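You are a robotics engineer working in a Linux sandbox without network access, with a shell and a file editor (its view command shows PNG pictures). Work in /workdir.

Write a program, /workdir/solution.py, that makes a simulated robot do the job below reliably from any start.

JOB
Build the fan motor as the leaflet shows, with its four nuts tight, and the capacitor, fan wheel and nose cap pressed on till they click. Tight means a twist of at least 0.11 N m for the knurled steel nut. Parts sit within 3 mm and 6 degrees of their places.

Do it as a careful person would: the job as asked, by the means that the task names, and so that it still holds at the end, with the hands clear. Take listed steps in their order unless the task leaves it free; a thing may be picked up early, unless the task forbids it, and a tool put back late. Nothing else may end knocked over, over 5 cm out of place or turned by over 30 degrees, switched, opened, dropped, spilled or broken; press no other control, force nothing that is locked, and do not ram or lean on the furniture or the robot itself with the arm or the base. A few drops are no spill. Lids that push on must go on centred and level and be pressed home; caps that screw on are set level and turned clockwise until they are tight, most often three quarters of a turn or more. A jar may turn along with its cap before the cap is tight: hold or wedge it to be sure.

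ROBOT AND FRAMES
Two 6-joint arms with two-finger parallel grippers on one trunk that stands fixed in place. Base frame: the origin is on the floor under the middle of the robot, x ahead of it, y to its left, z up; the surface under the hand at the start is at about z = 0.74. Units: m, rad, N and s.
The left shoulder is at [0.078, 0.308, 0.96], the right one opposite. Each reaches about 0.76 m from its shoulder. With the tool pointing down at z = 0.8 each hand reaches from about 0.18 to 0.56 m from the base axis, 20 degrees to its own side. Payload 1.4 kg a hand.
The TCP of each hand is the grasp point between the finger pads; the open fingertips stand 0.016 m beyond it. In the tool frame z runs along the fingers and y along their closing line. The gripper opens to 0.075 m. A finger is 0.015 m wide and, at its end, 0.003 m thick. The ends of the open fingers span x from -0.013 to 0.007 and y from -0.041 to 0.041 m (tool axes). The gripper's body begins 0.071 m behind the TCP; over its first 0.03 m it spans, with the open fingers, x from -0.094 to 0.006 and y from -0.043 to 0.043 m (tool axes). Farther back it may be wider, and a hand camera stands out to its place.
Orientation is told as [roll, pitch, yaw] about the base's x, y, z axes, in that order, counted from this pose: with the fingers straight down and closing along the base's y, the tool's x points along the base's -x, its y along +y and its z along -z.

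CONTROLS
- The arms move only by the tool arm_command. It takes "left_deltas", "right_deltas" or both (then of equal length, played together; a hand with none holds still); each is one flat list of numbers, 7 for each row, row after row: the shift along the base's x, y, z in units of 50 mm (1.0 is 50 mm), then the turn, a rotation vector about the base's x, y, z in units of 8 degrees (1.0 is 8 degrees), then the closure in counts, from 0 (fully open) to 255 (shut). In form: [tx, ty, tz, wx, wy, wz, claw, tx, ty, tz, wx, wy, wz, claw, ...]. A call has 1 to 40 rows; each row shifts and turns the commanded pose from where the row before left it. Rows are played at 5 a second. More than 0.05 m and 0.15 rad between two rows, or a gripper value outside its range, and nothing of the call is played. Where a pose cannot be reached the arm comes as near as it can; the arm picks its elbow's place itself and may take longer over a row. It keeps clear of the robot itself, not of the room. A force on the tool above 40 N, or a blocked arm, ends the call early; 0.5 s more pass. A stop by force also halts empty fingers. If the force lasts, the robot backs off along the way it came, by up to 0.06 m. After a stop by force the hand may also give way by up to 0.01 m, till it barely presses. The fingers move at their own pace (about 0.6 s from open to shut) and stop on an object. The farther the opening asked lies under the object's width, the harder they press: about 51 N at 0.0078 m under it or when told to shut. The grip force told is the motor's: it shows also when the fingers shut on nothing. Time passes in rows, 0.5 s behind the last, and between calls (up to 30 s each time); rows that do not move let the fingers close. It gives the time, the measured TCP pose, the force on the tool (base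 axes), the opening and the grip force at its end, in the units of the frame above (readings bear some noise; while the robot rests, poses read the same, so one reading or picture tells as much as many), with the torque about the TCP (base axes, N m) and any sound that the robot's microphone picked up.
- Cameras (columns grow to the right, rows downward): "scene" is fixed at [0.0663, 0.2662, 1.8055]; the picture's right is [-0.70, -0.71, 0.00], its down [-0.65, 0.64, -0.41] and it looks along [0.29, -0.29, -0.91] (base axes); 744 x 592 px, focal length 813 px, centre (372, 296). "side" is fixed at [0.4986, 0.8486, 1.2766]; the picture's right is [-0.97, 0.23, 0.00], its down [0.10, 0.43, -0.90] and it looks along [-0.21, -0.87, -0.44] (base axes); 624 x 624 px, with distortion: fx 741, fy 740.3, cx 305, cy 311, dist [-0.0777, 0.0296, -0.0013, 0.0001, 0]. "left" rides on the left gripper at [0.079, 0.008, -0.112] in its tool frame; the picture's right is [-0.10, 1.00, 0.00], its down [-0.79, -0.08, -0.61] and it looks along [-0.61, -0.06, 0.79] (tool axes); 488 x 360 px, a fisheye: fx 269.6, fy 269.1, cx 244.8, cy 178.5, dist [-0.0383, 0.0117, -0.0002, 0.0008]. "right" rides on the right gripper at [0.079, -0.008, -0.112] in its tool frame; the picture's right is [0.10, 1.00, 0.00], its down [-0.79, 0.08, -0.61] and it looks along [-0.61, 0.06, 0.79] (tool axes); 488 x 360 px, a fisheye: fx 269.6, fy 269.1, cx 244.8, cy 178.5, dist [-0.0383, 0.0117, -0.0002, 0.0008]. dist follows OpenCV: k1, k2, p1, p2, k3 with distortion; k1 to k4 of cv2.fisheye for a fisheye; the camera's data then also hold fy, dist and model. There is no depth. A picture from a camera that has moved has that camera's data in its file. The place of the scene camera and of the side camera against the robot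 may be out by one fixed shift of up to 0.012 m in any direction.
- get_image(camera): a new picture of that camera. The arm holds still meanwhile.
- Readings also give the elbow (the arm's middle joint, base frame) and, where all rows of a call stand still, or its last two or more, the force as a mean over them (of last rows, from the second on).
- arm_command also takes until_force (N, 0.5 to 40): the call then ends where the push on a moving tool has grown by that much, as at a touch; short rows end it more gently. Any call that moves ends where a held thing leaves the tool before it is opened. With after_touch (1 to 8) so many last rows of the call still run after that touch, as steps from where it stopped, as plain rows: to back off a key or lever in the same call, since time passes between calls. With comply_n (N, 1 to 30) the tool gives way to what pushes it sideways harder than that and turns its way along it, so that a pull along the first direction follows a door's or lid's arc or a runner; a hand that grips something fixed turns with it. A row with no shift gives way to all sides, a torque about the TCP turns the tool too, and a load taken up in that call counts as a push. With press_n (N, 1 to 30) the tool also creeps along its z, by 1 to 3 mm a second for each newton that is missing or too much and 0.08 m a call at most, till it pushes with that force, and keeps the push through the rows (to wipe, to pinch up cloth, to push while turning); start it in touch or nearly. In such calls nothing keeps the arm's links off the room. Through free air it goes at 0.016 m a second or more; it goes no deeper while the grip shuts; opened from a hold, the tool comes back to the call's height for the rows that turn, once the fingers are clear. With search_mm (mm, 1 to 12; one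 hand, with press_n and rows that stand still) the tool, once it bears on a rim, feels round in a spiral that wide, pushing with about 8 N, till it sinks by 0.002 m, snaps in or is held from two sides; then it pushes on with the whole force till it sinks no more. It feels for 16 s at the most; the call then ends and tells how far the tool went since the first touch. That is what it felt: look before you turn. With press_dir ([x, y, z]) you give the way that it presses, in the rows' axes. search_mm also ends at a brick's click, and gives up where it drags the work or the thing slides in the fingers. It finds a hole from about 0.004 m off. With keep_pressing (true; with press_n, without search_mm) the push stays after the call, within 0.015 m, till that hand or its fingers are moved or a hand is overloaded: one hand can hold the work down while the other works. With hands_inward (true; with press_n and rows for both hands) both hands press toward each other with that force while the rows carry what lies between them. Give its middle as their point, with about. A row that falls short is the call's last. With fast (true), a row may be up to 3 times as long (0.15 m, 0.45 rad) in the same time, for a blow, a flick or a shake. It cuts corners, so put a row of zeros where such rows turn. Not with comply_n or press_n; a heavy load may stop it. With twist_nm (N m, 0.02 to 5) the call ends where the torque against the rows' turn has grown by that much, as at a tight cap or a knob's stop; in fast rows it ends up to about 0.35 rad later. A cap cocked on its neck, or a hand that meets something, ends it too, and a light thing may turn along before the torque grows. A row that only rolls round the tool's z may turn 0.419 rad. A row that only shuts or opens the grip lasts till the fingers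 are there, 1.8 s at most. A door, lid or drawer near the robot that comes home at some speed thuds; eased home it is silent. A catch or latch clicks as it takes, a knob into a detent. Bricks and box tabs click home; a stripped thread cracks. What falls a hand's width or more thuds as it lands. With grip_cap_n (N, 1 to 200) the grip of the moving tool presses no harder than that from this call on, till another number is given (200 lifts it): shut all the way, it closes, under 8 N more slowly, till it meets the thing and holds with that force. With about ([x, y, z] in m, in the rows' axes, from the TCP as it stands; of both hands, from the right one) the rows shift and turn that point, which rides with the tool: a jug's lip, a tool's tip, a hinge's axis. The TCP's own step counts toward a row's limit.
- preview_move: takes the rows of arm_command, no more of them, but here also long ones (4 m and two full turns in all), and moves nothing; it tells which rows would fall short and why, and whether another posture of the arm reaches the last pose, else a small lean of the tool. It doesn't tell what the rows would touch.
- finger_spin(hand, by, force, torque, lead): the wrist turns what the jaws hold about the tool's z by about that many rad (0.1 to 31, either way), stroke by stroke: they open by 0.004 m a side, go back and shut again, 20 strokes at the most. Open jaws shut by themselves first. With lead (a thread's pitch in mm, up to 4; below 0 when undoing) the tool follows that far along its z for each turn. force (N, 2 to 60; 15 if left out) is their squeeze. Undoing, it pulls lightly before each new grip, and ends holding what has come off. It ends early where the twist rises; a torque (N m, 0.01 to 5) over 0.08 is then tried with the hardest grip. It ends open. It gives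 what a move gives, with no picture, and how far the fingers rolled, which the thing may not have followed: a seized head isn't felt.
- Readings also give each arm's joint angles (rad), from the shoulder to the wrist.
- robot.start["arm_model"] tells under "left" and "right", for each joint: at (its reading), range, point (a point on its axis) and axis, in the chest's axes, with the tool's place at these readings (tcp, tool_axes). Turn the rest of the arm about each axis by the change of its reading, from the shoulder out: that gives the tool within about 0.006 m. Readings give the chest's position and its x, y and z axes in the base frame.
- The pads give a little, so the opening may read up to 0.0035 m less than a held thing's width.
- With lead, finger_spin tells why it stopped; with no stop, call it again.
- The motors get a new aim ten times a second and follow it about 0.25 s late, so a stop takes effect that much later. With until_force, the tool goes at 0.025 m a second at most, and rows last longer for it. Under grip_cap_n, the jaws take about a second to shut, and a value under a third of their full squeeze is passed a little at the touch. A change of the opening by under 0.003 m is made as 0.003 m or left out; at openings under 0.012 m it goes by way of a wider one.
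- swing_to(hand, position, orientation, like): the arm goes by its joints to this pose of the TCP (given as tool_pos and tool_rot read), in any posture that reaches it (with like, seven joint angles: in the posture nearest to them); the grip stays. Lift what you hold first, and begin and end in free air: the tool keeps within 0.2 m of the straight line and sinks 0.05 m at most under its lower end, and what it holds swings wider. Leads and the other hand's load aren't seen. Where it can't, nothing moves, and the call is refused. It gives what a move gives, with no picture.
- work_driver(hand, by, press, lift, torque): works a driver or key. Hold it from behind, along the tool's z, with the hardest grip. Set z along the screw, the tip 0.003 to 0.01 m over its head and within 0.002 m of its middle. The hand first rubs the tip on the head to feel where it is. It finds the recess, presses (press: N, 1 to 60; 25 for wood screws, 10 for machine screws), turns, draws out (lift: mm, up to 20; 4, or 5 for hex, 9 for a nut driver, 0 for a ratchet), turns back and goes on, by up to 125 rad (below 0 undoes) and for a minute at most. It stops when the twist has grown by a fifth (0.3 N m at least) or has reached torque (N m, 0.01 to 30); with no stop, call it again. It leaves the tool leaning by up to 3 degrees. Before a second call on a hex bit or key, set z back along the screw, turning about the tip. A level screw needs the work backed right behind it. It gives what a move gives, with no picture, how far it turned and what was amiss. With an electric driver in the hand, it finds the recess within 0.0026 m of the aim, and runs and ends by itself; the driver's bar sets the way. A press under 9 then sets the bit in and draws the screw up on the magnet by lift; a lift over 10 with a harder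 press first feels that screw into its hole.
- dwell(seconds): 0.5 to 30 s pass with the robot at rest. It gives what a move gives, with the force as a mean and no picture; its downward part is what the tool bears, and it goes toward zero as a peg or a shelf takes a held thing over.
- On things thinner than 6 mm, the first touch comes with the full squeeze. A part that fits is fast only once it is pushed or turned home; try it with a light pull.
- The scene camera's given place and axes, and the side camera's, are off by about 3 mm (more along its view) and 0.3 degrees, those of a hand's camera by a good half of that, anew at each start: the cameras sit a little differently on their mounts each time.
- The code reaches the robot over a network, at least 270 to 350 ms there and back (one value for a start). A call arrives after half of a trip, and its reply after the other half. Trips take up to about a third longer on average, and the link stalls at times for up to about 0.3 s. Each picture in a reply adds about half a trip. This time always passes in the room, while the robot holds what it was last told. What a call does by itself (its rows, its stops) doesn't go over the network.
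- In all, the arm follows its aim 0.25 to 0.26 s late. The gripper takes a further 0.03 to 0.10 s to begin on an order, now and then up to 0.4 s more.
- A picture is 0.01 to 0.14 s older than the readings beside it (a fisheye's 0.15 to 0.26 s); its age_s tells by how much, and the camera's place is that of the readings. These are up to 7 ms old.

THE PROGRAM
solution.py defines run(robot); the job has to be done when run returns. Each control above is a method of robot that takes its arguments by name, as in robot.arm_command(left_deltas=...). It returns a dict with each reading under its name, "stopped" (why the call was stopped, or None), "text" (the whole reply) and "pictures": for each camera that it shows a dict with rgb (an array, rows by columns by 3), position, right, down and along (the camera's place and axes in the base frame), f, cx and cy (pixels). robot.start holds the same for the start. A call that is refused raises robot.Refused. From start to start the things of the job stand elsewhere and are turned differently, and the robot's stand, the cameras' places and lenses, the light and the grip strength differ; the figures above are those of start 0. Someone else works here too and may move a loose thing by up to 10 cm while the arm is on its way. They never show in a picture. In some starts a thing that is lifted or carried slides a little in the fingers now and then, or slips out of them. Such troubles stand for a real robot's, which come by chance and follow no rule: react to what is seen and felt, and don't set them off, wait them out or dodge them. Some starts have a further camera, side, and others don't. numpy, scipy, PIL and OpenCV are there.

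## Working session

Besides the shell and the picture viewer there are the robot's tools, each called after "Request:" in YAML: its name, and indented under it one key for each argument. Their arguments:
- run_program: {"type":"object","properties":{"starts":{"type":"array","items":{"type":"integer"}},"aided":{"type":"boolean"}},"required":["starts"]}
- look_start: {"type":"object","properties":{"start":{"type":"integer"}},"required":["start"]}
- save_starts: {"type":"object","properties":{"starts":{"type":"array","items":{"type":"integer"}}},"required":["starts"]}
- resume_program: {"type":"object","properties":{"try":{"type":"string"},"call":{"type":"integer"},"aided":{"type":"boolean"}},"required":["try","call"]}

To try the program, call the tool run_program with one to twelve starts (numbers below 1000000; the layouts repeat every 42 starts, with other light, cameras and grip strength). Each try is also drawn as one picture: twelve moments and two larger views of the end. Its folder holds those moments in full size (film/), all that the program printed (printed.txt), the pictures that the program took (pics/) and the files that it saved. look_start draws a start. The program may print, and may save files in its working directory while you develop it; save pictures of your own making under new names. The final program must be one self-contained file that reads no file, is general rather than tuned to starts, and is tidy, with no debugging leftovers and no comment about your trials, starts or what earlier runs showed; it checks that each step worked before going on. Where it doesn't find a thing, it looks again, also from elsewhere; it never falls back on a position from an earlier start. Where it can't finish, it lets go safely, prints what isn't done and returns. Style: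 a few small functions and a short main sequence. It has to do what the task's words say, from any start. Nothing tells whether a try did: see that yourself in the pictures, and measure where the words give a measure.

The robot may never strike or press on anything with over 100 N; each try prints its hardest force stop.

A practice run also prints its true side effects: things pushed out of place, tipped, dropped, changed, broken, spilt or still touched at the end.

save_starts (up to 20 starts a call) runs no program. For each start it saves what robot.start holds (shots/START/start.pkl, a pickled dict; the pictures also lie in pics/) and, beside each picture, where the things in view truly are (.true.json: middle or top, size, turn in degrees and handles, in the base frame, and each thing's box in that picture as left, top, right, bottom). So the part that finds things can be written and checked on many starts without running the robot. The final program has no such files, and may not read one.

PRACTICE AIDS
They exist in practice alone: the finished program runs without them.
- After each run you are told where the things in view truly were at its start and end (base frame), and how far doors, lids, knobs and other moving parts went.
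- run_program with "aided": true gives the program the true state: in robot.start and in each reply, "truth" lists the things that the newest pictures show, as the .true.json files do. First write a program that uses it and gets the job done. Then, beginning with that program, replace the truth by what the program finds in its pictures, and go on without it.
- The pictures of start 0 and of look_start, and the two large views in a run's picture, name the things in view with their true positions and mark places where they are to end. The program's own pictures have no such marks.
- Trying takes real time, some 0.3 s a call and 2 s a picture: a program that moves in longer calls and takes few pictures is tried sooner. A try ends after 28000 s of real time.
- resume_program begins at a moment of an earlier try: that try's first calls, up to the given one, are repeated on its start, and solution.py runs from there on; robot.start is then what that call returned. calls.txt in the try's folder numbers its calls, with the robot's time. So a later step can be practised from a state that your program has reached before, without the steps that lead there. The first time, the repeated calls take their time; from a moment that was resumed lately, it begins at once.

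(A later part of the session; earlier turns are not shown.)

```bash
cd /workdir && cat src/a_head.py src/f_arm.py
```

```text
"""Builds the fan motor of the leaflet with two arms, guided by their hand cameras.

All places are in the bench frame: its origin lies on the mat under the motor's shaft, x points
away from the robot, y to its left, z up. Sizes of parts are written in mm, all else is in m and rad.
"""
import functools
import itertools
from collections import namedtuple
from contextlib import suppress

import cv2
import numpy as np
from scipy.spatial import ConvexHull
from scipy.spatial.distance import cdist
from scipy.spatial.transform import Rotation

MM, DEG = 1e-3, np.pi / 180
X, Y, Z = np.eye(3)
RANDOM = np.random.default_rng(0)


class Trouble(Exception):
    """A step did not work."""


# ---------------------------------------------------------------- poses

def frame(shift=(0, 0, 0), turn=(0, 0, 0)):
    """The 4 x 4 pose with this shift and this rotation vector."""
    pose = np.eye(4)
    pose[:3, :3], pose[:3, 3] = cv2.Rodrigues(np.array(turn, float))[0], shift
    return pose


inv = np.linalg.inv


def carry(pose, points):
    return np.asarray(points) @ pose[:3, :3].T + pose[:3, 3]


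def rotvec(pose):
    return Rotation.from_matrix(pose[:3, :3]).as_rotvec()


def twist(step, centre):
    """The motion that turns by step[3:] about a centre and shifts by step[:3]."""
    return frame(centre + step[:3], step[3:]) @ frame(-centre)


def raised(poses, height):
    return frame(Z * height) @ poses


def gap_between(goal, pose):
    """The shift and the turn that take pose to goal."""
    return np.r_[goal[:3, 3] - pose[:3, 3], rotvec(goal @ inv(pose))]


def skew(v):
    return np.cross(np.eye(3), v)


def unit(v):
    return v / (np.linalg.norm(v, axis=-1, keepdims=True) + 1e-12)


def size(v):
    return float(np.linalg.norm(v))


def spread(across, up, tilt, spin):
    """The covariance of a pose, from its doubts in mm and degrees."""
    return np.diag(np.square([across * MM, across * MM, up * MM, tilt * DEG, tilt * DEG, spin * DEG]))


# ---------------------------------------------------------------- an arm that learns its own errors

DOWN = np.diag([-1.0, 1.0, -1.0, 1.0])
WIDEST = 0.0752
AT_EASE = angles_for(frame(0.24 * X) @ DOWN)
ERRORS = np.array([
    (0.025, 0.025, 0.006, 0.015, 0.015, 0.02),  # the robot's stand against the bench
    (0.015, 0.015, 0.02, 0.045, 0.045, 0.035),  # the joints' zeros
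    (1e-5, 0.001, 0.001, 0.008, 0.02, 1e-5),  # their give under the arm's weight, per N m
    (0.001, 0.001, 0.001, 0.003, 0.003, 0.003),  # the hand against the last joint
    (0.0025, 0.001, 0.0012, 0.002, 0.002, 0.002),  # play, which changes as the joints move
]).ravel()
PLAY = np.array([0.006, 0.05, 0.05, 0.08, 0.08, 0.08])  # the travel over which it changes


class Arm:
    """One arm. Readings and aims are in the robot's frame, tool poses in the bench frame."""

    def __init__(self, robot, side):
        self.robot, self.side, self.mount = robot, side, MOUNTS[side]
        self.shoulder = frame((0.06, 0.3 if side == "left" else -0.3, 0.96))
        self.stand, self.base, self.errors, self.doubt = np.eye(4), np.eye(4), np.zeros(30), np.diag(ERRORS ** 2)
        self.claw, self.part, self.hold, self.angles, self.clicked = 0, None, None, None, False
        self.read(robot.start)
        self.aim, self.lead = self.reading, np.zeros(6)
        fingers = Fit([View(robot.start["pictures"][side], self.mount, [])], hand(self.opening), spread(1.5, 1.5, 0.2, 0.2),
                      self.mount[:3, 3])
        self.mount = inv(fingers.motion) @ self.mount

    def read(self, reply):
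        self.reading = frame(reply[self.side + "_tool_pos"])
        self.reading[:3, :3] = Rotation.from_euler("xyz", reply[self.side + "_tool_rot"]).as_matrix() @ DOWN[:3, :3]
        self.opening, self.reply = reply[self.side + "_finger_gap"], reply
        angles = angles_for(inv(self.shoulder) @ self.reading)
        if self.angles is not None:
            self.forget(np.maximum(np.abs(angles - self.angles) - 0.001, 0) / PLAY)
        self.angles = angles

    def forget(self, share):
        """Makes the play in the joints uncertain again."""
        keep = np.r_[np.ones(24), np.exp(-share * np.ones(6))]
        self.errors = self.errors * keep
        self.doubt = self.doubt * np.outer(keep, keep) + np.diag((1 - keep ** 2) * ERRORS ** 2)

    def tool_at(self, angles, errors=None):
        """Where the tool truly is at these readings of the joints."""
        stand, zero, give, flange, play = (self.errors if errors is None else errors).reshape(5, 6)
        bent = chain(angles + zero + play + give * weight_torques(angles))[6]
        return frame(stand[:3], stand[3:]) @ self.stand @ self.shoulder @ bent @ frame(flange[:3], flange[3:])

    def angles_to(self, tools, near=None, reach=1.0):
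        """The readings of the joints at which the tool truly has these poses."""
        stand, zero, give, flange, play = self.errors.reshape(5, 6)
        bent = angles_for(inv(self.footing @ self.shoulder) @ tools @ inv(frame(flange[:3], flange[3:])), reach)
        return bent - zero - play - give * weight_torques(bent - zero if near is None else near)

    @property
    def footing(self):
        return frame(self.errors[:3], self.errors[3:6]) @ self.stand

    def adopt(self, errors, doubt):
        """Takes on new errors. The robot's frame follows, by way of the posture in which the readings are true."""
        self.errors, self.doubt = errors, doubt
        self.base = frame((self.tool_at(AT_EASE) - self.shoulder @ chain(AT_EASE)[6])[:3, 3])

    @property
    def tool(self):
        return self.tool_at(self.angles)

    def riders(self):
        """The bodies that move with the tool, in its frame."""
        return hand(self.opening) + [(CAMERA, np.eye(4))] + self.load()

    def load(self):
        return [(self.part.kind.solids, self.hold)] if self.part else []

    def view(self, picture=None):
        picture = picture or self.robot.get_image(camera=self.side)["pictures"][self.side]
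        return View(picture, self.tool @ self.mount, moved(inv(self.mount), hand(self.opening)))

    def locate(self, view, bodies, others=(), tries=400):
        """Fits known bodies to the view; gives the fit and the errors of the arm that follow from it."""
        tool = self.tool
        slopes = np.array([gap_between(self.tool_at(self.angles, self.errors + 1e-5 * e), tool)
                           for e in np.eye(30)]).T * 1e5
        doubt = slopes @ self.doubt @ slopes.T
        wide = 2 * doubt + spread(0.5, 0.5, 0.15, 0.15)
        fit = Fit([view], bodies, wide, tool[:3, 3], others, tries)
        gain = self.doubt @ slopes.T @ inv(np.eye(6) + fit.info @ (doubt + spread(0.1, 0.1, 0.05, 0.05)))
        pull = (fit.info + inv(wide)) @ gap_between(inv(fit.motion) @ tool, tool)
        return fit, (self.errors + gain @ pull, self.doubt - gain @ fit.info @ slopes @ self.doubt)

    def play(self, aims):
        """Plays rows through these aims."""
        rows = []
        for aim in aims:
            step = gap_between(aim, self.aim)
            count = int(max(size(step[:3]) / 0.049, size(step[3:]) / 0.149)) + 1
            rows += [[*step[:3] / 0.05 / count, *step[3:] / (8 * DEG) / count, self.claw]] * count
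            self.aim = aim
        for first in range(0, len(rows), 40):
            deltas = [float(value) for row in rows[first:first + 40] for value in row]
            self.read(self.robot.arm_command(**{self.side + "_deltas": deltas}))
            self.clicked |= any(sound in str(self.reply.get("heard")) for sound in ("snap", "click"))
            if self.reply["stopped"]:
                break
        if stop := self.reply["stopped"] or size((self.aim - self.reading)[:3, 3]) > 0.04 and "fell short":
            self.aim = self.reading
            self.rest()
            raise Trouble("the %s arm %s" % (self.side, stop))

    def rest(self):
        """Sets the aim where the tool is, so that the arm no longer pushes."""
        aim, self.lead = self.reading, np.zeros(6)
        turn = Rotation.from_matrix(aim[:3, :3] @ DOWN[:3, :3]).as_euler("xyz")
        with suppress(self.robot.Refused):
            self.read(self.robot.swing_to(hand=self.side, position=aim[:3, 3].tolist(), orientation=turn.tolist(),
                                          like=list(self.reply[self.side + "_joint angles"])))
            self.aim = aim

    def aim_for(self, angles):
        return self.shoulder @ chain(angles + self.lead)[6]

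    def aims_through(self, stops, speed):
        """Aims along a path through these joint angles."""
        aims, last = [], angles_for(inv(self.shoulder) @ self.aim) - self.lead
        for stop in np.clip(np.reshape(stops, (-1, 6)), LIMITS[:, 0] + 0.01, LIMITS[:, 1] - 0.01):
            fine = [self.aim_for(last + (stop - last) * k / 8) for k in range(9)]
            steps = np.array([gap_between(b, a) for a, b in zip(fine, fine[1:])]).reshape(8, 2, 3)
            count = int(max(8 * (np.linalg.norm(steps, axis=2) / (speed / 5, 0.145)).max(), abs(stop - last)[2] / 0.09)) + 1
            aims += [self.aim_for(last + (stop - last) * (k + 1) / count) for k in range(count)]
            last = stop
        return aims

    def go(self, *goals, speed=0.07, opening=None):
        """Moves the tool along straight lines through some poses; with an opening, sets the fingers to it first."""
        stops, last = [], self.tool
        if opening is not None:
            self.claw = round(255 * float(np.clip(1 - opening / WIDEST, 0, 1)))
        for goal in goals:
            step = gap_between(goal, last)
            count = int(size(step[:3]) / 0.025 + size(step[3:]) / 0.29) + 1
            stops += [self.angles_to(twist(step * (k + 1) / count, last[:3, 3]) @ last, reach=FULL_REACH) for k in range(count)]
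            last = goal
        self.play([self.aim] * (opening is not None) + self.aims_through(stops, speed))

    def above(self, pose, height):
        """A tool pose so much higher; beside the robot's trunk also farther out."""
        return frame((0.6 * height * (pose[0, 3] < self.base[0, 3] + 0.185), 0, height)) @ pose

    def learn(self, goal, share):
        """Makes the aim lead the tool by a share of what it lacks to a pose."""
        self.lead = self.lead + share * (self.angles_to(goal) - self.angles)

    def settle(self, goal, within, tries=3):
        """Comes down on a pose in free air, from above since the joints stick where they reverse. Tells whether it is near."""
        for _ in range(tries):
            self.go(raised(goal, 0.008), raised(goal, 0.008), goal, speed=0.025)
            miss = gap_between(goal, self.tool)
            self.learn(goal, 0.9 if size(miss[:3]) > 2 * MM else 0.5)
            if size(miss[:2]) < within and abs(miss[2]) < 1.5 * MM:
                break
        log('   settle',six(miss)[:3],'lead',(self.lead/DEG).round(1))
        return size(miss[:3]) < 4 * MM

    def feel(self, name):
        return np.array(self.reply[self.side + "_" + name])
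```

```bash
cd /workdir && cat src/g_cell.py src/h_plan.py
```

```text
# ---------------------------------------------------------------- the work place

EXTREMES = np.array([(0.102, y, -0.105, 1) for y in (-0.024, 0.024)] + [(-0.094, 0, -0.051, 1)])


def hand_poses(point, headings, leans):
    """Tool poses at a point, for all these headings and forward leans of the fingers."""
    return np.array([frame(point, Z * heading) @ frame(turn=-Y * lean) @ DOWN for heading in headings for lean in leans])


def steps_to(length, longest):
    """Equal steps from above zero to a length."""
    return np.linspace(0, length, 2 + int(length / longest))[1:] if length > MM else []


def strain(arm, tools, lean=20 * DEG):
    """How awkward these tool poses are for the arm, given the best lean or None; infinite where it cannot take them."""
    angles = arm.angles_to(tools, near=arm.angles)
    room, tilt = leeway(angles), np.arccos(np.clip(-tools[..., 2, 2], -1, 1))
    cost = (np.maximum(0.3 - room, 0) / 0.15) ** 2 + angles ** 2 @ (0.3, 0, 0, 0, 0.5, 0.2)
    cost += 0 if lean is None else ((tilt - lean) / (20 * DEG)) ** 2
    extremes = np.swapaxes(tools @ EXTREMES.T, -1, -2)
    return np.where((room > 0.04) & (extremes[..., 2] > floor_at(extremes)).all(-1), cost, np.inf)


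class Cell:
    """The robot at its bench, with all that is known about the parts."""

    def __init__(self, robot):
        self.robot, self.arms = robot, [Arm(robot, side) for side in MOUNTS]
        self.parts, self.duds, self.motor, self.turns = [], [], np.eye(4), itertools.cycle((0, 0.9, -0.9))

    def built(self, but=None):
        seated = [p for p in self.parts if p.seat is not None and p is not but]
        return [(BASE, self.motor)] + [(p.kind.solids, self.motor @ p.seat) for p in seated]

    def loose(self):
        return [p for p in self.parts if p.seat is None and all(p is not arm.part for arm in self.arms)]

    def in_the_way(self):
        """The parts that may hide the bench or the motor."""
        return [p.body for p in self.loose()] + [body for arm in self.arms for body in moved(arm.tool, arm.load())]

    def bodies(self, but=None):
        return [(BENCH, np.eye(4))] + self.built(but) + [p.body for p in self.loose() if p is not but]

    def room(self, arm, but=None):
        """All that stands still."""
        return self.bodies(but) + [(TRUNK, arm.base)]

    def other(self, arm):
        return self.arms[arm is self.arms[0]]

    def find_bench(self):
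        """Finds the bench in front of the robot, in the first pictures."""
        for arm in self.arms:
            found = []
            for x, y in itertools.product(np.arange(0.30, 0.65, 0.08), np.arange(-0.25, 0.1, 0.08)):
                arm.stand = frame((-x, -y, -0.74 + TABLE))
                fit, state = arm.locate(arm.view(self.robot.start["pictures"][arm.side]), self.bodies())
                found.append((fit.quality * min(fit.count, 300), arm.stand, state))
            _, arm.stand, state = max(found, key=lambda f: f[0])
            arm.adopt(*state)
            arm.rest()

    def look(self, arm):
        """Takes a picture and learns from it where the hand is."""
        other = self.other(arm)
        for _ in range(2):
            view = arm.view()
            if other.part:
                view.riders += moved(inv(view.pose) @ other.tool, hand(other.opening) + [(CAMERA, np.eye(4))])
            fit, state = arm.locate(view, [(BENCH, np.eye(4))] + self.built(), self.in_the_way())
            if fit.quality > 0.24:
                arm.adopt(*state)
                view.pose = arm.tool @ arm.mount
                break
            arm.forget(1)
        return view

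    def find_motor(self, view):
        """Follows the motor within the play of its jig."""
        fit = Fit([view], self.built(), spread(0.5, 0.01, 0.01, 0.3), self.motor[:3, 3], self.in_the_way(), 30)
        log('   motor q %.2f n %d'%(fit.quality,fit.count),six(fit.step),six(gap_between(self.motor,np.eye(4))))
        if fit.quality > 0.2:
            self.motor = fit.motion @ self.motor

    def travel(self, arm, goal):
        """Takes the hand to a pose, over all that is in the way."""
        if not self.other(arm).part:
            self.park(self.other(arm))
        self.cross(arm, goal)

    def around(self, arm):
        """All that a hand may run into."""
        other = self.other(arm)
        return Obstacles(self.room(arm) + moved(other.tool, other.riders()))

    def cross(self, arm, goal):
        start, world, riders = arm.tool, self.around(arm), Obstacles(arm.riders())
        ends = np.array([start, goal])
        end_gaps = np.array([world.gaps_to(riders, pose).min() for pose in ends])
        level = max(start[2, 3], goal[2, 3])
        if size(goal[:2, 3] - start[:2, 3]) > 0.06:
            tallest = max([0.04] + [carry(p.pose, p.kind.corners)[:, 2].max() for p in self.loose()])
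            level = max(level, tallest + 0.025 + start[2, 3] - carry(start, riders.points)[:, 2].min())
        ways = []
        for top in *(level + np.arange(0, 0.2, 0.03)), -1:
            up, down = ([arm.angles_to(arm.above(pose, h), reach=EASY_REACH) for h in steps_to(top - pose[2, 3], 0.04)] for pose in ends)
            stops = np.clip([*up, *down[::-1], arm.angles_to(goal, reach=FULL_REACH)], LIMITS[:, 0] + 0.02, LIMITS[:, 1] - 0.02)
            tools = np.array([arm.tool_at(q) for a, b in zip([arm.angles, *stops], stops)
                              for q in np.linspace(a, b, 2 + int(size(b - a) / 0.06))[1:]])
            gaps = np.array([world.gaps_to(riders, tool).min() for tool in tools])
            needs = np.minimum(0.018, (end_gaps - 2 * MM + 0.4 * cdist(tools[:, :2, 3], ends[:, :2, 3])).min(1))
            ways.append((gaps.min() > min(0, end_gaps[0] - MM), (gaps - needs).min(), stops))
            if ways[-1][0] and ways[-1][1] > 0:
                break
        free, margin, stops = max(ways, key=lambda way: way[:2])
        log('   cross ends',np.round(end_gaps*1000,1),'margin %.1f top %.3f'%(margin*1000,top))
        if not free or end_gaps[1] < -MM:
            raise Trouble("there is no free way")
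        aims = arm.aims_through(stops, 0.14 if margin > 0 else 0.07)
        arm.play(aims + aims[-1:])
        arm.lead += 0.8 * (stops[-1] - arm.angles)

    def open_clear(self, arm, opening):
        """Opens the fingers, after lifting them to where they have room."""
        if opening > arm.opening:
            world, fingers = self.around(arm), swept_hand(arm.opening, opening)
            height = next((h for h in np.arange(0, 0.15, 0.01) if world.gaps_to(fingers, arm.above(arm.tool, h)).min() > 0.006), 0)
            if height:
                arm.go(arm.above(arm.tool, height))
        arm.go(opening=opening)

    def park(self, arm):
        side = np.sign(arm.shoulder[1, 3])
        goal = arm.base @ hand_poses((0.27, side * 0.44, 1.0), [side * 0.5], [0.15])[0]
        if size(goal[:3, 3] - arm.tool[:3, 3]) > 0.03:
            self.cross(arm, goal)

    def look_at(self, point, turn):
        """A view down on a point from a safe height; with turn, from one side."""
        tools = hand_poses(point, np.arange(-12, 12) * 15 * DEG, np.arange(-25, 45, 5) * DEG)
        sight = tools[:, :3, :3] @ (-0.31, 0, 0.95)
        eye = tools[:, :3, :3] @ (0.079, 0, -0.112)
        tools[:, :3, 3] += sight * (np.maximum(0.18 + eye[:, 2:], 0.1) - point[2]) / sight[:, 2:] - eye
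        best = (np.inf, None, None)
        for arm in self.arms:
            world, riders = Obstacles(self.room(arm)), Obstacles(arm.riders())
            cost = strain(arm, tools, 0) + (arm.angles_to(tools, arm.angles)[:, 5] - turn) ** 2
            for k in np.argsort(cost):
                if cost[k] >= best[0]:
                    break
                screened = hidden([(TRUNK, arm.base)], (tools[k] @ arm.mount)[:3, 3], point[None] - 0.008 * X)[0]
                if not screened and world.gaps_to(riders, tools[k]).min() > 0.019:
                    best = (cost[k], arm, tools[k])
        if best[1] is None:
            raise Trouble("no hand can look there")
        self.travel(*best[1:])
        return self.look(best[1])

    def survey(self):
        """Looks over the whole bench, each time from another side, for all parts that are not in the motor."""
        rows = zip((0.32, 0.17, 0.02, -0.13, -0.28, -0.43), itertools.cycle([(-0.205, 0.01), (0.01, -0.205)]))
        turn = next(self.turns)
        views = [self.look_at(np.array([x, y, 0]), turn) for y, xs in rows for x in xs]
        self.parts = [p for p in self.parts if p.seat is not None]
        wanted = [kind for kind in STEPS for _ in kind.seats[sum(p.kind is kind for p in self.parts):]]
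        self.parts += seek_all(views, wanted, self.room(self.arms[0]) + self.duds)
        log_survey(self,views)

    def find_again(self, part):
        """Looks for a part round the place where it was last seen."""
        views = [self.look_at(part.middle * (1, 1, 0), turn) for turn in (-0.6, 0.6)]
        self.parts.remove(part)
        self.parts = seek_all(views, [part.kind], self.room(self.arms[0]) + self.duds) + self.parts
        log_found(self,views,part)

    def find(self, kind):
        """A loose part of this kind; one that a hand has been at is looked for anew."""
        for part in self.loose():
            if part.home is not None:
                self.find_again(part)
        for surveys in range(4):
            for part in self.loose():
                if part.kind is kind:
                    return part
            if surveys > 1:
                self.duds = []
            self.survey()
        raise Trouble("no %s is to be seen" % kind.name)


# ---------------------------------------------------------------- choosing a grasp and a way

LEANS = np.array([frame(turn=-Y * lean * DEG) for lean in range(-35, 56, 5)])
TIPS = np.array([(0.007, 0, 0.016), (-0.0055, 0, 0.016)])
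PINCH = np.array([-0.001, 0, 0.009])
TO_TAKE, TO_FREE = 0.012, 0.006  # how much wider than a part the fingers open
MEETING = [(0.37, 0, 0.92), (0.31, 0, 0.92)]  # where the hands meet, in the robot's frame
BACK_OFF = frame(-0.07 * Z)  # how a hand draws back from the other
Move = namedtuple("Move", "cost arm width hold goal way", defaults=(np.inf, None, None, None, None, None))


def cheapest(moves):
    return min(moves, key=lambda move: move.cost, default=Move())


def spun(pose, turns):
    """The poses that look like this one."""
    return np.array([pose @ frame(turn=Z * k * 2 * np.pi / turns) for k in range(turns)])


def grasps(kind, pose):
    """The tool poses that grip a part, and the widths between the fingers."""
    tools, widths = [], []
    for width, height, axis in kind.grips:
        if axis is None and abs(pose[2, 2]) > 0.8:
            axes = spun(pose, ROUND)[:, :3, 1]
        else:
            axes = np.outer((1, -1), unit(np.cross(pose[:3, 2], Z)) if axis is None else pose[:3, :3] @ axis)
        place = carry(pose, Z * height)
        sunk = min(0.0055, place[2] - floor_at(place) - MM)
        for across in axes[np.abs(axes[:, 2]) < 0.3]:
            upright, back = np.eye(4), unit(np.cross(Z, across))
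            upright[:3, :3] = np.c_[back, across, np.cross(back, across)]
            leaning = upright @ LEANS
            rise = (leaning[:, 2, :3] @ (PINCH - TIPS).T).max(1, keepdims=True) - sunk
            step = (floor_at(place - 0.016 * back) - floor_at(place + 0.016 * back)) * (place[2] < 0)  # keeps off the mat's edge
            leaning[:, :3, 3] = place - leaning[:, :3, :3] @ PINCH + Z * (rise + 0.18 * abs(step)) + 0.27 * step * back
            tools, widths = tools + list(leaning), widths + [width] * len(LEANS)
    return np.array(tools).reshape(-1, 4, 4), widths


def crowding(world, bodies, poses):
    """A cost that grows as the bodies, on a way through some poses, come near to things; infinite where they touch."""
    cost = 0
    for pose in poses:
        gaps = world.gaps_to(bodies, pose)
        if gaps.min() < 0.3 * MM:
            return np.inf
        cost = max(cost, 3 * np.exp(-gaps / (1.5 * MM)).sum() + np.exp(-gaps.min() / (5 * MM)))
        if gaps.min() > 0.012:
            break
    return cost


class Planner:
    """Weighs the ways to get one part to its seat."""

    def __init__(self, cell, part, seat):
        self.cell, self.part, self.kind, self.memory = cell, part, part.kind, {}
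        self.seats = raised(cell.motor @ spun(seat, self.kind.turns), self.kind.drop)
        self.world = Obstacles(cell.room(cell.arms[0], but=part))

    def crowded(self, tool, width, spare):
        key = (width, spare, (tool * 1e4 + 0.37).round().astype(int).tobytes())
        if key not in self.memory:
            way = (self.cell.arms[0].above(tool, height) for height in (0, 0.012, 0.025, 0.04, 0.06))
            self.memory[key] = crowding(self.world, swept_hand(width - MM, width + spare), way)
        return self.memory[key]

    def best(self, pose, goals, extras, way, arms=None, beside=()):
        """The best move from a pose to one of some goals, which have extra costs. The bodies beside go with the part."""
        best, kind = Move(), self.kind
        itself = Obstacles(moved(pose, [(kind.solids, np.eye(4)), *beside]))
        picks, widths = grasps(kind, pose)
        turns = (0, -0.4, -0.8) if kind is NUT and way == "seat" else (0,)
        places = np.array([goals[:, None] @ frame(turn=Z * turn) @ inv(pose) @ picks for turn in turns])
        lean = None if way == "hand" else 20 * DEG
        after = places[0] @ BACK_OFF if way == "hand" else raised(places[0], 0.03 if way == "mat" else kind.depth + 0.02)
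        for arm in arms or self.cell.arms:
            costs = strain(arm, picks) + strain(arm, raised(picks, 0.03)) + extras[:, None]
            if way == "hand":
                costs[places[0, ..., 1, 2] * np.sign(arm.shoulder[1, 3]) > 0.1] = np.inf  # the wrist keeps to its own side
            if len(turns) > 1:
                costs[:, picks[:, 2, 0] > -0.1] = np.inf  # only a view from the side shows which way up a nut is
            able = np.isfinite(costs)
            costs[able] += strain(arm, places[:, able], lean).mean(0) + strain(arm, after[able], lean)
            taking = {}
            for g, k in zip(*np.unravel_index(np.argsort(costs, axis=None), costs.shape)):
                cost, width = costs[g, k], widths[k]
                if cost >= best.cost:
                    break
                for place in places[:, g, k]:
                    if cost + taking.get(k, 0) < best.cost:
                        cost += self.crowded(place, width, TO_FREE) / len(turns)
                if cost < best.cost and k not in taking:
                    taking[k] = (crowding(itself, swept_hand(width + TO_TAKE, width + TO_TAKE), [picks[k], raised(picks[k], 0.015)])
                                 + self.crowded(picks[k], width, TO_TAKE))
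                if cost + taking.get(k, 0) < best.cost:
                    best = Move(cost + taking[k], arm, width, inv(picks[k]) @ pose, goals[g], way)
        return best

    def to_seat(self, pose, **limits):
        """The best move of an upright part to its seat."""
        return self.best(pose, self.seats, np.zeros(len(self.seats)), "seat", **limits) if pose[2, 2] > 0.8 else Move()

    def meetings(self):
        """For each giving arm: the poses in which the other hand can take the part, their costs, and that hand."""
        found = []
        for giver, taker in itertools.permutations(self.cell.arms):
            last = self.to_seat(self.seats[0], arms=[taker])
            tools = np.vstack([hand_poses(carry(taker.base, point), np.arange(-12, 12) * 15 * DEG, [0, 0.2, 0.4])
                               for point in MEETING])
            for hold in spun(last.hold, min(self.kind.turns, 12)) if last.arm else []:
                waiting = moved(inv(hold), hand(last.width + TO_TAKE) + [(CAMERA, np.eye(4))])
                costs = 2 * strain(taker, tools) + last.cost
                found.append((giver, (tools @ hold)[costs < last.cost + 6], costs[costs < last.cost + 6], waiting))
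        return found

    def to_hand(self, pose):
        """The best move of a lying part to where the other hand can take it upright."""
        return cheapest(self.best(pose, goals, costs, "hand", [giver], waiting) for giver, goals, costs, waiting in self.meetings)

    def free_spots(self):
        """A few places on the mat, far apart, with room to set the part down."""
        spots = np.mgrid[-0.15:0.08:0.02, -0.3:0.3:0.02, 0:1].reshape(3, -1).T
        points = self.world.points[(self.world.points[:, 2] > 0) & (self.world.points[:, 2] < 0.15)]
        room = cdist(spots[:, :2], points[:, :2]).min(1) - self.kind.radius
        chosen = []
        while room.max() > 0.015 and len(chosen) < 7:
            chosen.append(spots[np.argmax(np.minimum(room, 0.05) - 0.05 * np.abs(spots[:, 1]) - (room <= 0.015))])
            room[np.linalg.norm(spots - chosen[-1], axis=1) < 0.075] = 0
        return chosen

    def stages(self, tilt, ways):
        """Poses in which to let go of the part so that it comes to rest with a tilt; with the costs from there on."""
        kind, goals, extras = self.kind, [], []
        slips = {0: 0, 20: 3, -20: 3} if kind.stands and 90 in kind.tilts else {0: 0}
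        for spot in self.free_spots():
            cost = None
            for yaw in range(0, 360, 45 if tilt else 15):
                if cost is None or tilt or kind.turns < ROUND:
                    cost = cheapest(way(resting(kind, spot, tilt, yaw)) for way in ways).cost + 5
                goals += [resting(kind, spot, tilt + slip, yaw) for slip in slips]
                extras += [cost + extra for extra in slips.values()]
        return np.array(goals).reshape(-1, 4, 4), np.array(extras)

    def next_move(self):
        """The move to the seat; or, where that is awkward, to a place from which it is easier."""
        kind, pose = self.kind, self.part.pose
        ways = [lambda start: self.to_seat(start) if kind.stands or start[2, 2] > 0.8 else self.to_hand(start)]
        move = ways[0](pose)
        for tilt in [0] * kind.stands + [90] * (90 in kind.tilts):
            if move.cost < 5 + 10 * len(ways):
                break
            goals, extras = self.stages(tilt, ways)
            ways.append(functools.partial(self.best, goals=goals, extras=extras, way="mat"))
            move = cheapest([move, ways[-1](pose)])
        if move.arm is None:
            raise Trouble("no hand can take the %s to its place" % kind.name)
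        return move


def widest_arc(cell, nut):
    """The arm and its tool poses, in clockwise order, for the widest stroke round a nut at its seat."""
    width = NUT.grips[0][0]
    tools = grasps(NUT, cell.motor @ nut.seat)[0].reshape(ROUND, -1, 4, 4)[::-1, 7:]
    world, fingers = Obstacles(cell.room(cell.arms[0], but=nut)), swept_hand(width - MM, width + TO_FREE + MM)
    strains = np.array([strain(arm, tools) for arm in cell.arms])
    for k in np.argwhere(np.isfinite(strains).any(0)):
        gap = world.gaps_to(fingers, tools[tuple(k)]).min()
        strains[(..., *k)] += np.inf if gap < 1.5 * MM else 4 * np.exp(-gap / (2 * MM))
    arcs = [(strains[a, steps % ROUND, lean].max() + 40 / count, a, lean, steps % ROUND)
            for a, first, lean in np.argwhere(np.isfinite(strains)) for count in range(2, 11)
            for steps in [np.arange(first, first + count + 1)]]
    cost, a, lean, steps = min(arcs, key=lambda arc: arc[0], default=(np.inf,) * 4)
    if cost == np.inf:
        raise Trouble("no hand has room to turn a nut")
    return cell.arms[a], tools[steps, lean]
```

```bash
cd /workdir && cat src/i_work.py
```

```text
# ---------------------------------------------------------------- taking and setting down

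def refit(cell, view, part, doubt):
    """Corrects the pose of a part; tells how well it fits the view."""
    fit = Fit([view], [part.body], doubt, part.middle, cell.bodies(but=part))
    log('  refit',part.kind.name,'q %.2f n %d'%(fit.quality,fit.count),six(fit.step))
    if fit.quality > 0.3:
        part.pose = fit.motion @ part.pose
    log_shot(cell,view,part,'%.2f'%fit.quality)
    return fit.quality


def slack(arm, slide):
    """The doubt about a part that may have slid in the fingers by so many mm."""
    axes = np.kron(np.eye(2), arm.tool[:3, :3])
    own = np.diag(np.square([slide * MM, 0.2 * MM, slide * MM, 0.3 * DEG, 3 * slide * DEG, 0.3 * DEG]))
    return axes @ own @ axes.T + spread(0, slide, 0, 2 * slide)


def centred(kind, hold, move):
    """The pose in the hand into which the shutting fingers force a part."""
    _, height, axis = next(grip for grip in kind.grips if grip[0] == move.width)
    across = unit(hold[1, :3] * (1, 1, 0)) if axis is None else move.hold[1, :3]
    place = carry(hold, Z * height)
    return twist(np.r_[-Y * place[1], np.cross(hold[:3, :3] @ across, Y)], place) @ hold


def holds(arm):
    """Whether the part is still between the fingers."""
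    return arm.part and arm.opening > min(width for width, _, _ in arm.part.kind.grips) - 4.5 * MM


def come_to(arm, goal, within):
    if not arm.settle(goal, within):
        raise Trouble("the arm does not get there")


def confirm(cell, view, part, doubt, least):
    """Makes sure that a part is where and how it was seen."""
    if refit(cell, view, part, doubt) < least:
        cell.duds += [part.body] * (part.quality < SURE)
        raise Trouble("the %s is not where it was" % part.kind.name)
    if part.kind in TWO_ENDED and part in cell.loose():
        seen = right_way_round([view], part, doubt, cell.bodies(but=part), 3)
        if seen is not part:
            part.pose, part.home = seen.pose, None
            raise Trouble("the %s lies the other way round" % part.kind.name)


def take(cell, part, move):
    """Shuts a hand on a part that rests or that the other hand holds out."""
    arm, kind, giver = move.arm, part.kind, cell.other(move.arm)
    top = carry(part.pose, kind.corners)[:, 2].max()
    doubt = spread(3, 3, 2, 3) if giver.part else spread(2, 0.2, 1.5 if kind in (CAPACITOR, FAN) else 0.2, 4)
    grasp = part.pose @ inv(move.hold)
    cell.open_clear(arm, move.width + TO_TAKE)
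    cell.travel(arm, arm.above(grasp, max(0.03, top + 0.03 - grasp[2, 3])))
    for height, share, least in (0.012, 1, 0.3), (0, 0.3, 0.2):
        confirm(cell, cell.look(arm), part, share * doubt, least)
        come_to(arm, raised(part.pose @ inv(move.hold), height), 1.2 * MM)
    hold = centred(kind, inv(arm.tool) @ part.pose, move)
    arm.go(opening=move.width - MM if kind is FELT else 0)
    log('  gap %.1f force %.1f'%(arm.opening*1000,arm.feel('grip_force')))
    if not -4.5 * MM < arm.opening - move.width < 3 * MM or arm.feel("grip_force") < 1.5:
        raise Trouble("the fingers missed the %s" % kind.name)
    arm.part, arm.hold, arm.clicked = part, hold, False
    if giver.part:
        giver.part = None
        giver.go(giver.tool @ BACK_OFF, opening=giver.opening + TO_TAKE)
    view, part.pose = cell.look(arm), arm.tool @ hold
    refit(cell, view, part, slack(arm, 0.6))
    arm.hold = inv(arm.tool) @ part.pose
    log('  hold off plan',six(gap_between(arm.hold,move.hold)))


def pick(cell, part, move):
    """Takes a part up."""
    arm, part.home = move.arm, part.pose
    take(cell, part, move)
    part.home, low = part.pose, arm.tool
    arm.go(raised(low, 0.014))
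    if arm.tool[2, 3] < low[2, 3] + 0.003:
        raise Trouble("the %s does not come up" % part.kind.name)
    arm.go(arm.above(low, 0.035))
    watch(cell, arm)


def hand_over(cell, planner, move):
    """Holds the part out and takes it with the other hand. Gives that hand's move."""
    giver, part = move.arm, move.arm.part
    cell.travel(giver, holding(giver, move.goal))
    watch(cell, giver)
    beside = moved(inv(giver.hold), hand(giver.opening) + [(CAMERA, np.eye(4))])
    move = planner.to_seat(part.pose, arms=[cell.other(giver)], beside=beside)
    log_move(part,move)
    if move.arm is None:
        raise Trouble("the other hand cannot take the %s" % part.kind.name)
    take(cell, part, move)
    part.home = frame(planner.free_spots()[0]) @ frame(turn=rotvec(part.pose))
    return move


def watch(cell, arm):
    """Looks where the hand and the motor are, and whether the part has slid in the fingers."""
    part, view = arm.part, cell.look(arm)
    if not holds(arm):
        raise Trouble("the %s slipped from the fingers" % part.kind.name)
    if size(arm.tool[:2, 3]) < 0.1:
        cell.find_motor(view)
    part.pose = arm.tool @ arm.hold
    firm, slid = (Fit([view], [part.body], slack(arm, slide), part.middle, cell.bodies(but=part), 100) for slide in (0.15, 2))
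    log('  watch firm %.2f n %d'%(firm.quality,firm.count),six(firm.step),'slid %.2f'%slid.quality,six(slid.step))
    fit = slid if slid.quality > 1.3 * firm.quality + 0.05 else firm
    if fit.quality > 0.3:
        part.pose = fit.motion @ part.pose
        arm.hold = inv(arm.tool) @ part.pose
    log_shot(cell,view,part,'%.2f %.2f'%(firm.quality,slid.quality))


def holding(arm, pose, height=0.0):
    """The tool pose that holds the part so high above a pose."""
    return raised(pose @ inv(arm.hold), height)


def height_over(arm, pose):
    return (arm.tool @ arm.hold - pose)[2, 3]


def let_go(arm):
    """Opens the fingers a little and draws the hand up."""
    if holds(arm):
        arm.part.pose = arm.tool @ arm.hold
    arm.rest()
    arm.go(opening=arm.opening + TO_FREE + MM)
    arm.part = None
    arm.go(arm.above(arm.tool, 0.03))


def set_down(cell, arm, pose):
    """Sets the held part down in a free place."""
    cell.travel(arm, arm.above(holding(arm, pose), 0.03))
    watch(cell, arm)
    arm.settle(holding(arm, pose, 0.008), 2 * MM)
    arm.go(holding(arm, pose, -MM), speed=0.02)
    let_go(arm)


# ---------------------------------------------------------------- putting parts in

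NUDGES = np.array([(0, 0), (-1, 0), (1, 0), (0, 0), (0, 0.8), (0, -0.8), (-2, 0), (2, 0)]) * MM


def rub(arm, centre, *radii):
    """Circles round a tool pose, so that the part finds its hole."""
    circle = np.arange(9) * np.pi / 4
    arm.go(centre, *[frame((r * np.cos(a), r * np.sin(a), 0)) @ centre for r in radii for a in circle], centre)


def sink(arm, pose, height):
    """Lowers the held part to a height above a pose; tells whether it got there."""
    goal = holding(arm, pose, height)
    arm.go(goal, speed=0.015)
    log('  sink to %.1f'%(height*1000),six(gap_between(arm.tool@arm.hold,pose)),arm.feel('force'))
    for radii in (0.002, 0.003), (0.004, 0.005):
        if height_over(arm, pose) > height + 0.003:
            rub(arm, holding(arm, pose, height_over(arm, pose) - 0.002), *radii)
            arm.go(goal, speed=0.015)
            log('  rubbed     ',six(gap_between(arm.tool@arm.hold,pose)),arm.feel('force'))
    lack = height_over(arm, pose) - height
    arm.learn(raised(goal, lack), 0.3)
    return lack < 0.003


def hover(cell, arm, seat, height, nudge):
    """Holds the part at a height over its seat, nudged along and across the line of sight. Gives the pose aimed at."""
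    for _ in range(2):
        watch(cell, arm)
        across = unit(arm.tool[:3, 1] * (1, 1, 0))
        pose = frame(nudge @ [np.cross(across, Z), across]) @ cell.motor @ seat
        arm.settle(holding(arm, pose, height), 0.8 * MM, 2)
    log('  hover',nudge*1000,six(gap_between(arm.tool@arm.hold,pose)))
    return pose


def press(arm, pose):
    """Pushes the held part down towards a pose; tells whether it clicks."""
    for depth in np.arange(0.002, 0.036, 0.002):
        if arm.clicked or arm.feel("force")[2] > (32 if arm.part.kind is FAN else 22) or height_over(arm, pose) < -0.006:
            break
        arm.go(holding(arm, pose, -depth))
        log('  press %.0f'%(depth*1000),six(gap_between(arm.tool@arm.hold,pose)),arm.feel('force'),arm.clicked)
    return arm.clicked


def lower(cell, arm, seat):
    """Lowers the held part into its seat in short steps. Where it catches, lifts it a little and tries again."""
    kind = arm.part.kind
    level = kind.depth
    for nudge in NUDGES:
        pose, sunk = hover(cell, arm, seat, level + 0.003, nudge), True
        height = min(level, height_over(arm, pose))
        while sunk and height > kind.drop:
            height = max(min(height + 0.001, height_over(arm, pose)) - 0.006, kind.drop)
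            sunk = sink(arm, pose, height)
        if kind.clicks and height_over(arm, pose) < 0.008 and press(arm, pose):
            return
        if sunk and not kind.clicks:
            watch(cell, arm)
            if height_over(arm, pose) < kind.drop + 0.004 and size((arm.part.pose - pose)[:2, 3]) < 0.004:
                return
        astray = size((arm.tool @ arm.hold - pose)[:2, 3]) > 0.004
        level = kind.depth if astray else max(height_over(arm, pose) + 0.5 * MM, 0.006 * kind.clicks)
        arm.go(raised(arm.tool, level + 0.01 - height_over(arm, pose)))
    raise Trouble("the %s does not go in" % kind.name)


def start_nut(cell, arm, seat):
    """Sets the held nut on its stud and turns it into the thread."""
    for nudge in NUDGES:
        pose = hover(cell, arm, seat, NUT.depth + 0.002, nudge)
        arm.go(holding(arm, pose, MM), speed=0.015)
        log('  nut down',six(gap_between(arm.tool@arm.hold,pose)),arm.feel('force'))
        rub(arm, holding(arm, pose, MM), 0.003)
        watch(cell, arm)
        miss = gap_between(arm.part.pose, cell.motor @ seat)
        log('  nut rubbed',six(miss),arm.feel('force'))
        if size(miss[:2]) < 1.5 * MM and miss[2] < NUT.depth - 0.3 * MM:
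            return arm.go(*[holding(arm, pose @ frame(turn=-Z * turn), MM) for turn in (0.4, 0.8)])
        arm.go(raised(arm.tool, 0.01))
    raise Trouble("a nut does not go on its stud")


def check_seat(cell, arm, part):
    """Makes sure that a part is in its seat; gives how far above it."""
    view, part.pose = cell.look(arm), cell.motor @ part.seat
    cell.find_motor(view)
    lift = 0.0025 * (part.kind is NUT)
    fit = Fit([view], [(part.kind.solids, raised(part.pose, lift))], spread(0.3, 2, 1, 1), part.middle, cell.bodies(but=part))
    log('  seated q %.2f n %d'%(fit.quality,fit.count),six(fit.step))
    log_shot(cell,view,part,'seat %.2f'%fit.quality,fit.motion@raised(part.pose,lift))
    return lift + fit.step[2]


def insert(cell, arm, goal):
    """Puts the held part into the motor."""
    part, kind = arm.part, arm.part.kind
    seat = raised(inv(cell.motor) @ goal, -kind.drop)
    cell.travel(arm, holding(arm, cell.motor @ seat, max(kind.depth + 0.012, 0.075 - seat[2, 3])))
    if height_over(arm, seat) > kind.depth + 0.02:
        watch(cell, arm)
        arm.go(holding(arm, cell.motor @ seat, kind.depth + 0.012), speed=0.04)
    (start_nut if kind is NUT else lower)(cell, arm, seat)
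    part.seat = seat
    let_go(arm)
    check_seat(cell, arm, part)


def tighten(cell, nut):
    """Turns a nut down in strokes till it has twice taken well over the torque that counts as tight."""
    arm, arc = widest_arc(cell, nut)
    width, firm = NUT.grips[0][0], 0
    log('  arc',len(arc),tool_txt(arm,arc[0]),tool_txt(arm,arc[-1]))
    cell.open_clear(arm, width + TO_FREE + MM)
    cell.travel(arm, raised(arc[0], 0.03))
    cell.look(arm)
    come_to(arm, raised(arc[0], 0.018), MM)
    for stroke in range(int(9 * ROUND / (len(arc) - 1))):
        if stroke % 3 == 0:
            lift = check_seat(cell, arm, nut)
            come_to(arm, raised(arc[0], lift), 1.5 * MM)
        arm.go(*raised(arc[1:], lift - MM), opening=0)
        if arm.opening < width - 4.5 * MM:
            nut.seat = None
            raise Trouble("a nut came off its stud")
        nut.twists.append(arm.feel("moment")[2])
        firm += lift < 1.5 * MM and nut.twists[-1] > np.median(nut.twists) + 0.14
        log('  stroke',stroke,'lift %.2f'%(lift*1000),'Mz',nut.twists[-1],six(gap_between(arm.tool,raised(arc[-1],lift-MM)))[:3],arm.feel('force'),'gap %.1f'%(arm.opening*1000),arm.reply.get('heard',''))
        if firm == 2:
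            return let_go(arm)
        arm.go(*raised(arc[-2::-1], lift), opening=width + TO_FREE + MM)
    raise Trouble("a nut does not get tight")


# ---------------------------------------------------------------- the job

def clear_hands(cell):
    """After a mishap: puts what a hand holds back where it came from, and frees the hands."""
    for arm in cell.arms:
        arm.rest()
        if holds(arm) and arm.part.seat is None:
            arm.go(raised(arm.tool, 0.02 + arm.part.kind.depth * (size(arm.tool[:2, 3]) < 0.07)), speed=0.03)
            set_down(cell, arm, arm.part.home)
        elif arm.part or arm.feel("grip_force") > 1.5:
            let_go(arm)


def advance(cell, kind, seat):
    """Moves a part of this kind into its seat, or to a place from which that is easier."""
    part = cell.find(kind)
    planner = Planner(cell, part, seat)
    move = planner.next_move()
    log_move(part,move)
    pick(cell, part, move)
    if move.way == "hand":
        move = hand_over(cell, planner, move)
    (insert if move.way == "seat" else set_down)(cell, move.arm, move.goal)


def install(cell, kind, seat):
    """Gets a part into its seat, by as many moves and tries as that takes."""
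    troubled = False
    for _ in range(12):
        try:
            if troubled:
                clear_hands(cell)
            troubled = False
            for part in cell.parts:
                if part.kind is kind and part.seat is not None and size((part.seat - seat)[:3, 3]) < MM:
                    return tighten(cell, part) if kind is NUT else None
            advance(cell, kind, seat)
        except Trouble as trouble:
            print("trying again:", trouble)
            log_trouble(cell,trouble)
            troubled = True
    raise Trouble("the %s could not be put in" % kind.name)


def run(robot):
    cell = Cell(robot)
    steps = [(kind, seat) for kind in STEPS for seat in kind.seats]
    try:
        cell.find_bench()
        while steps:
            install(cell, *steps[0])
            steps.pop(0)
    except Trouble as trouble:
        print("stopped:", trouble, "- not done:", ", ".join(kind.name for kind, _ in steps))
        with suppress(Trouble):
            clear_hands(cell)
    for arm in cell.arms:
        with suppress(Trouble):
            cell.park(arm)
```

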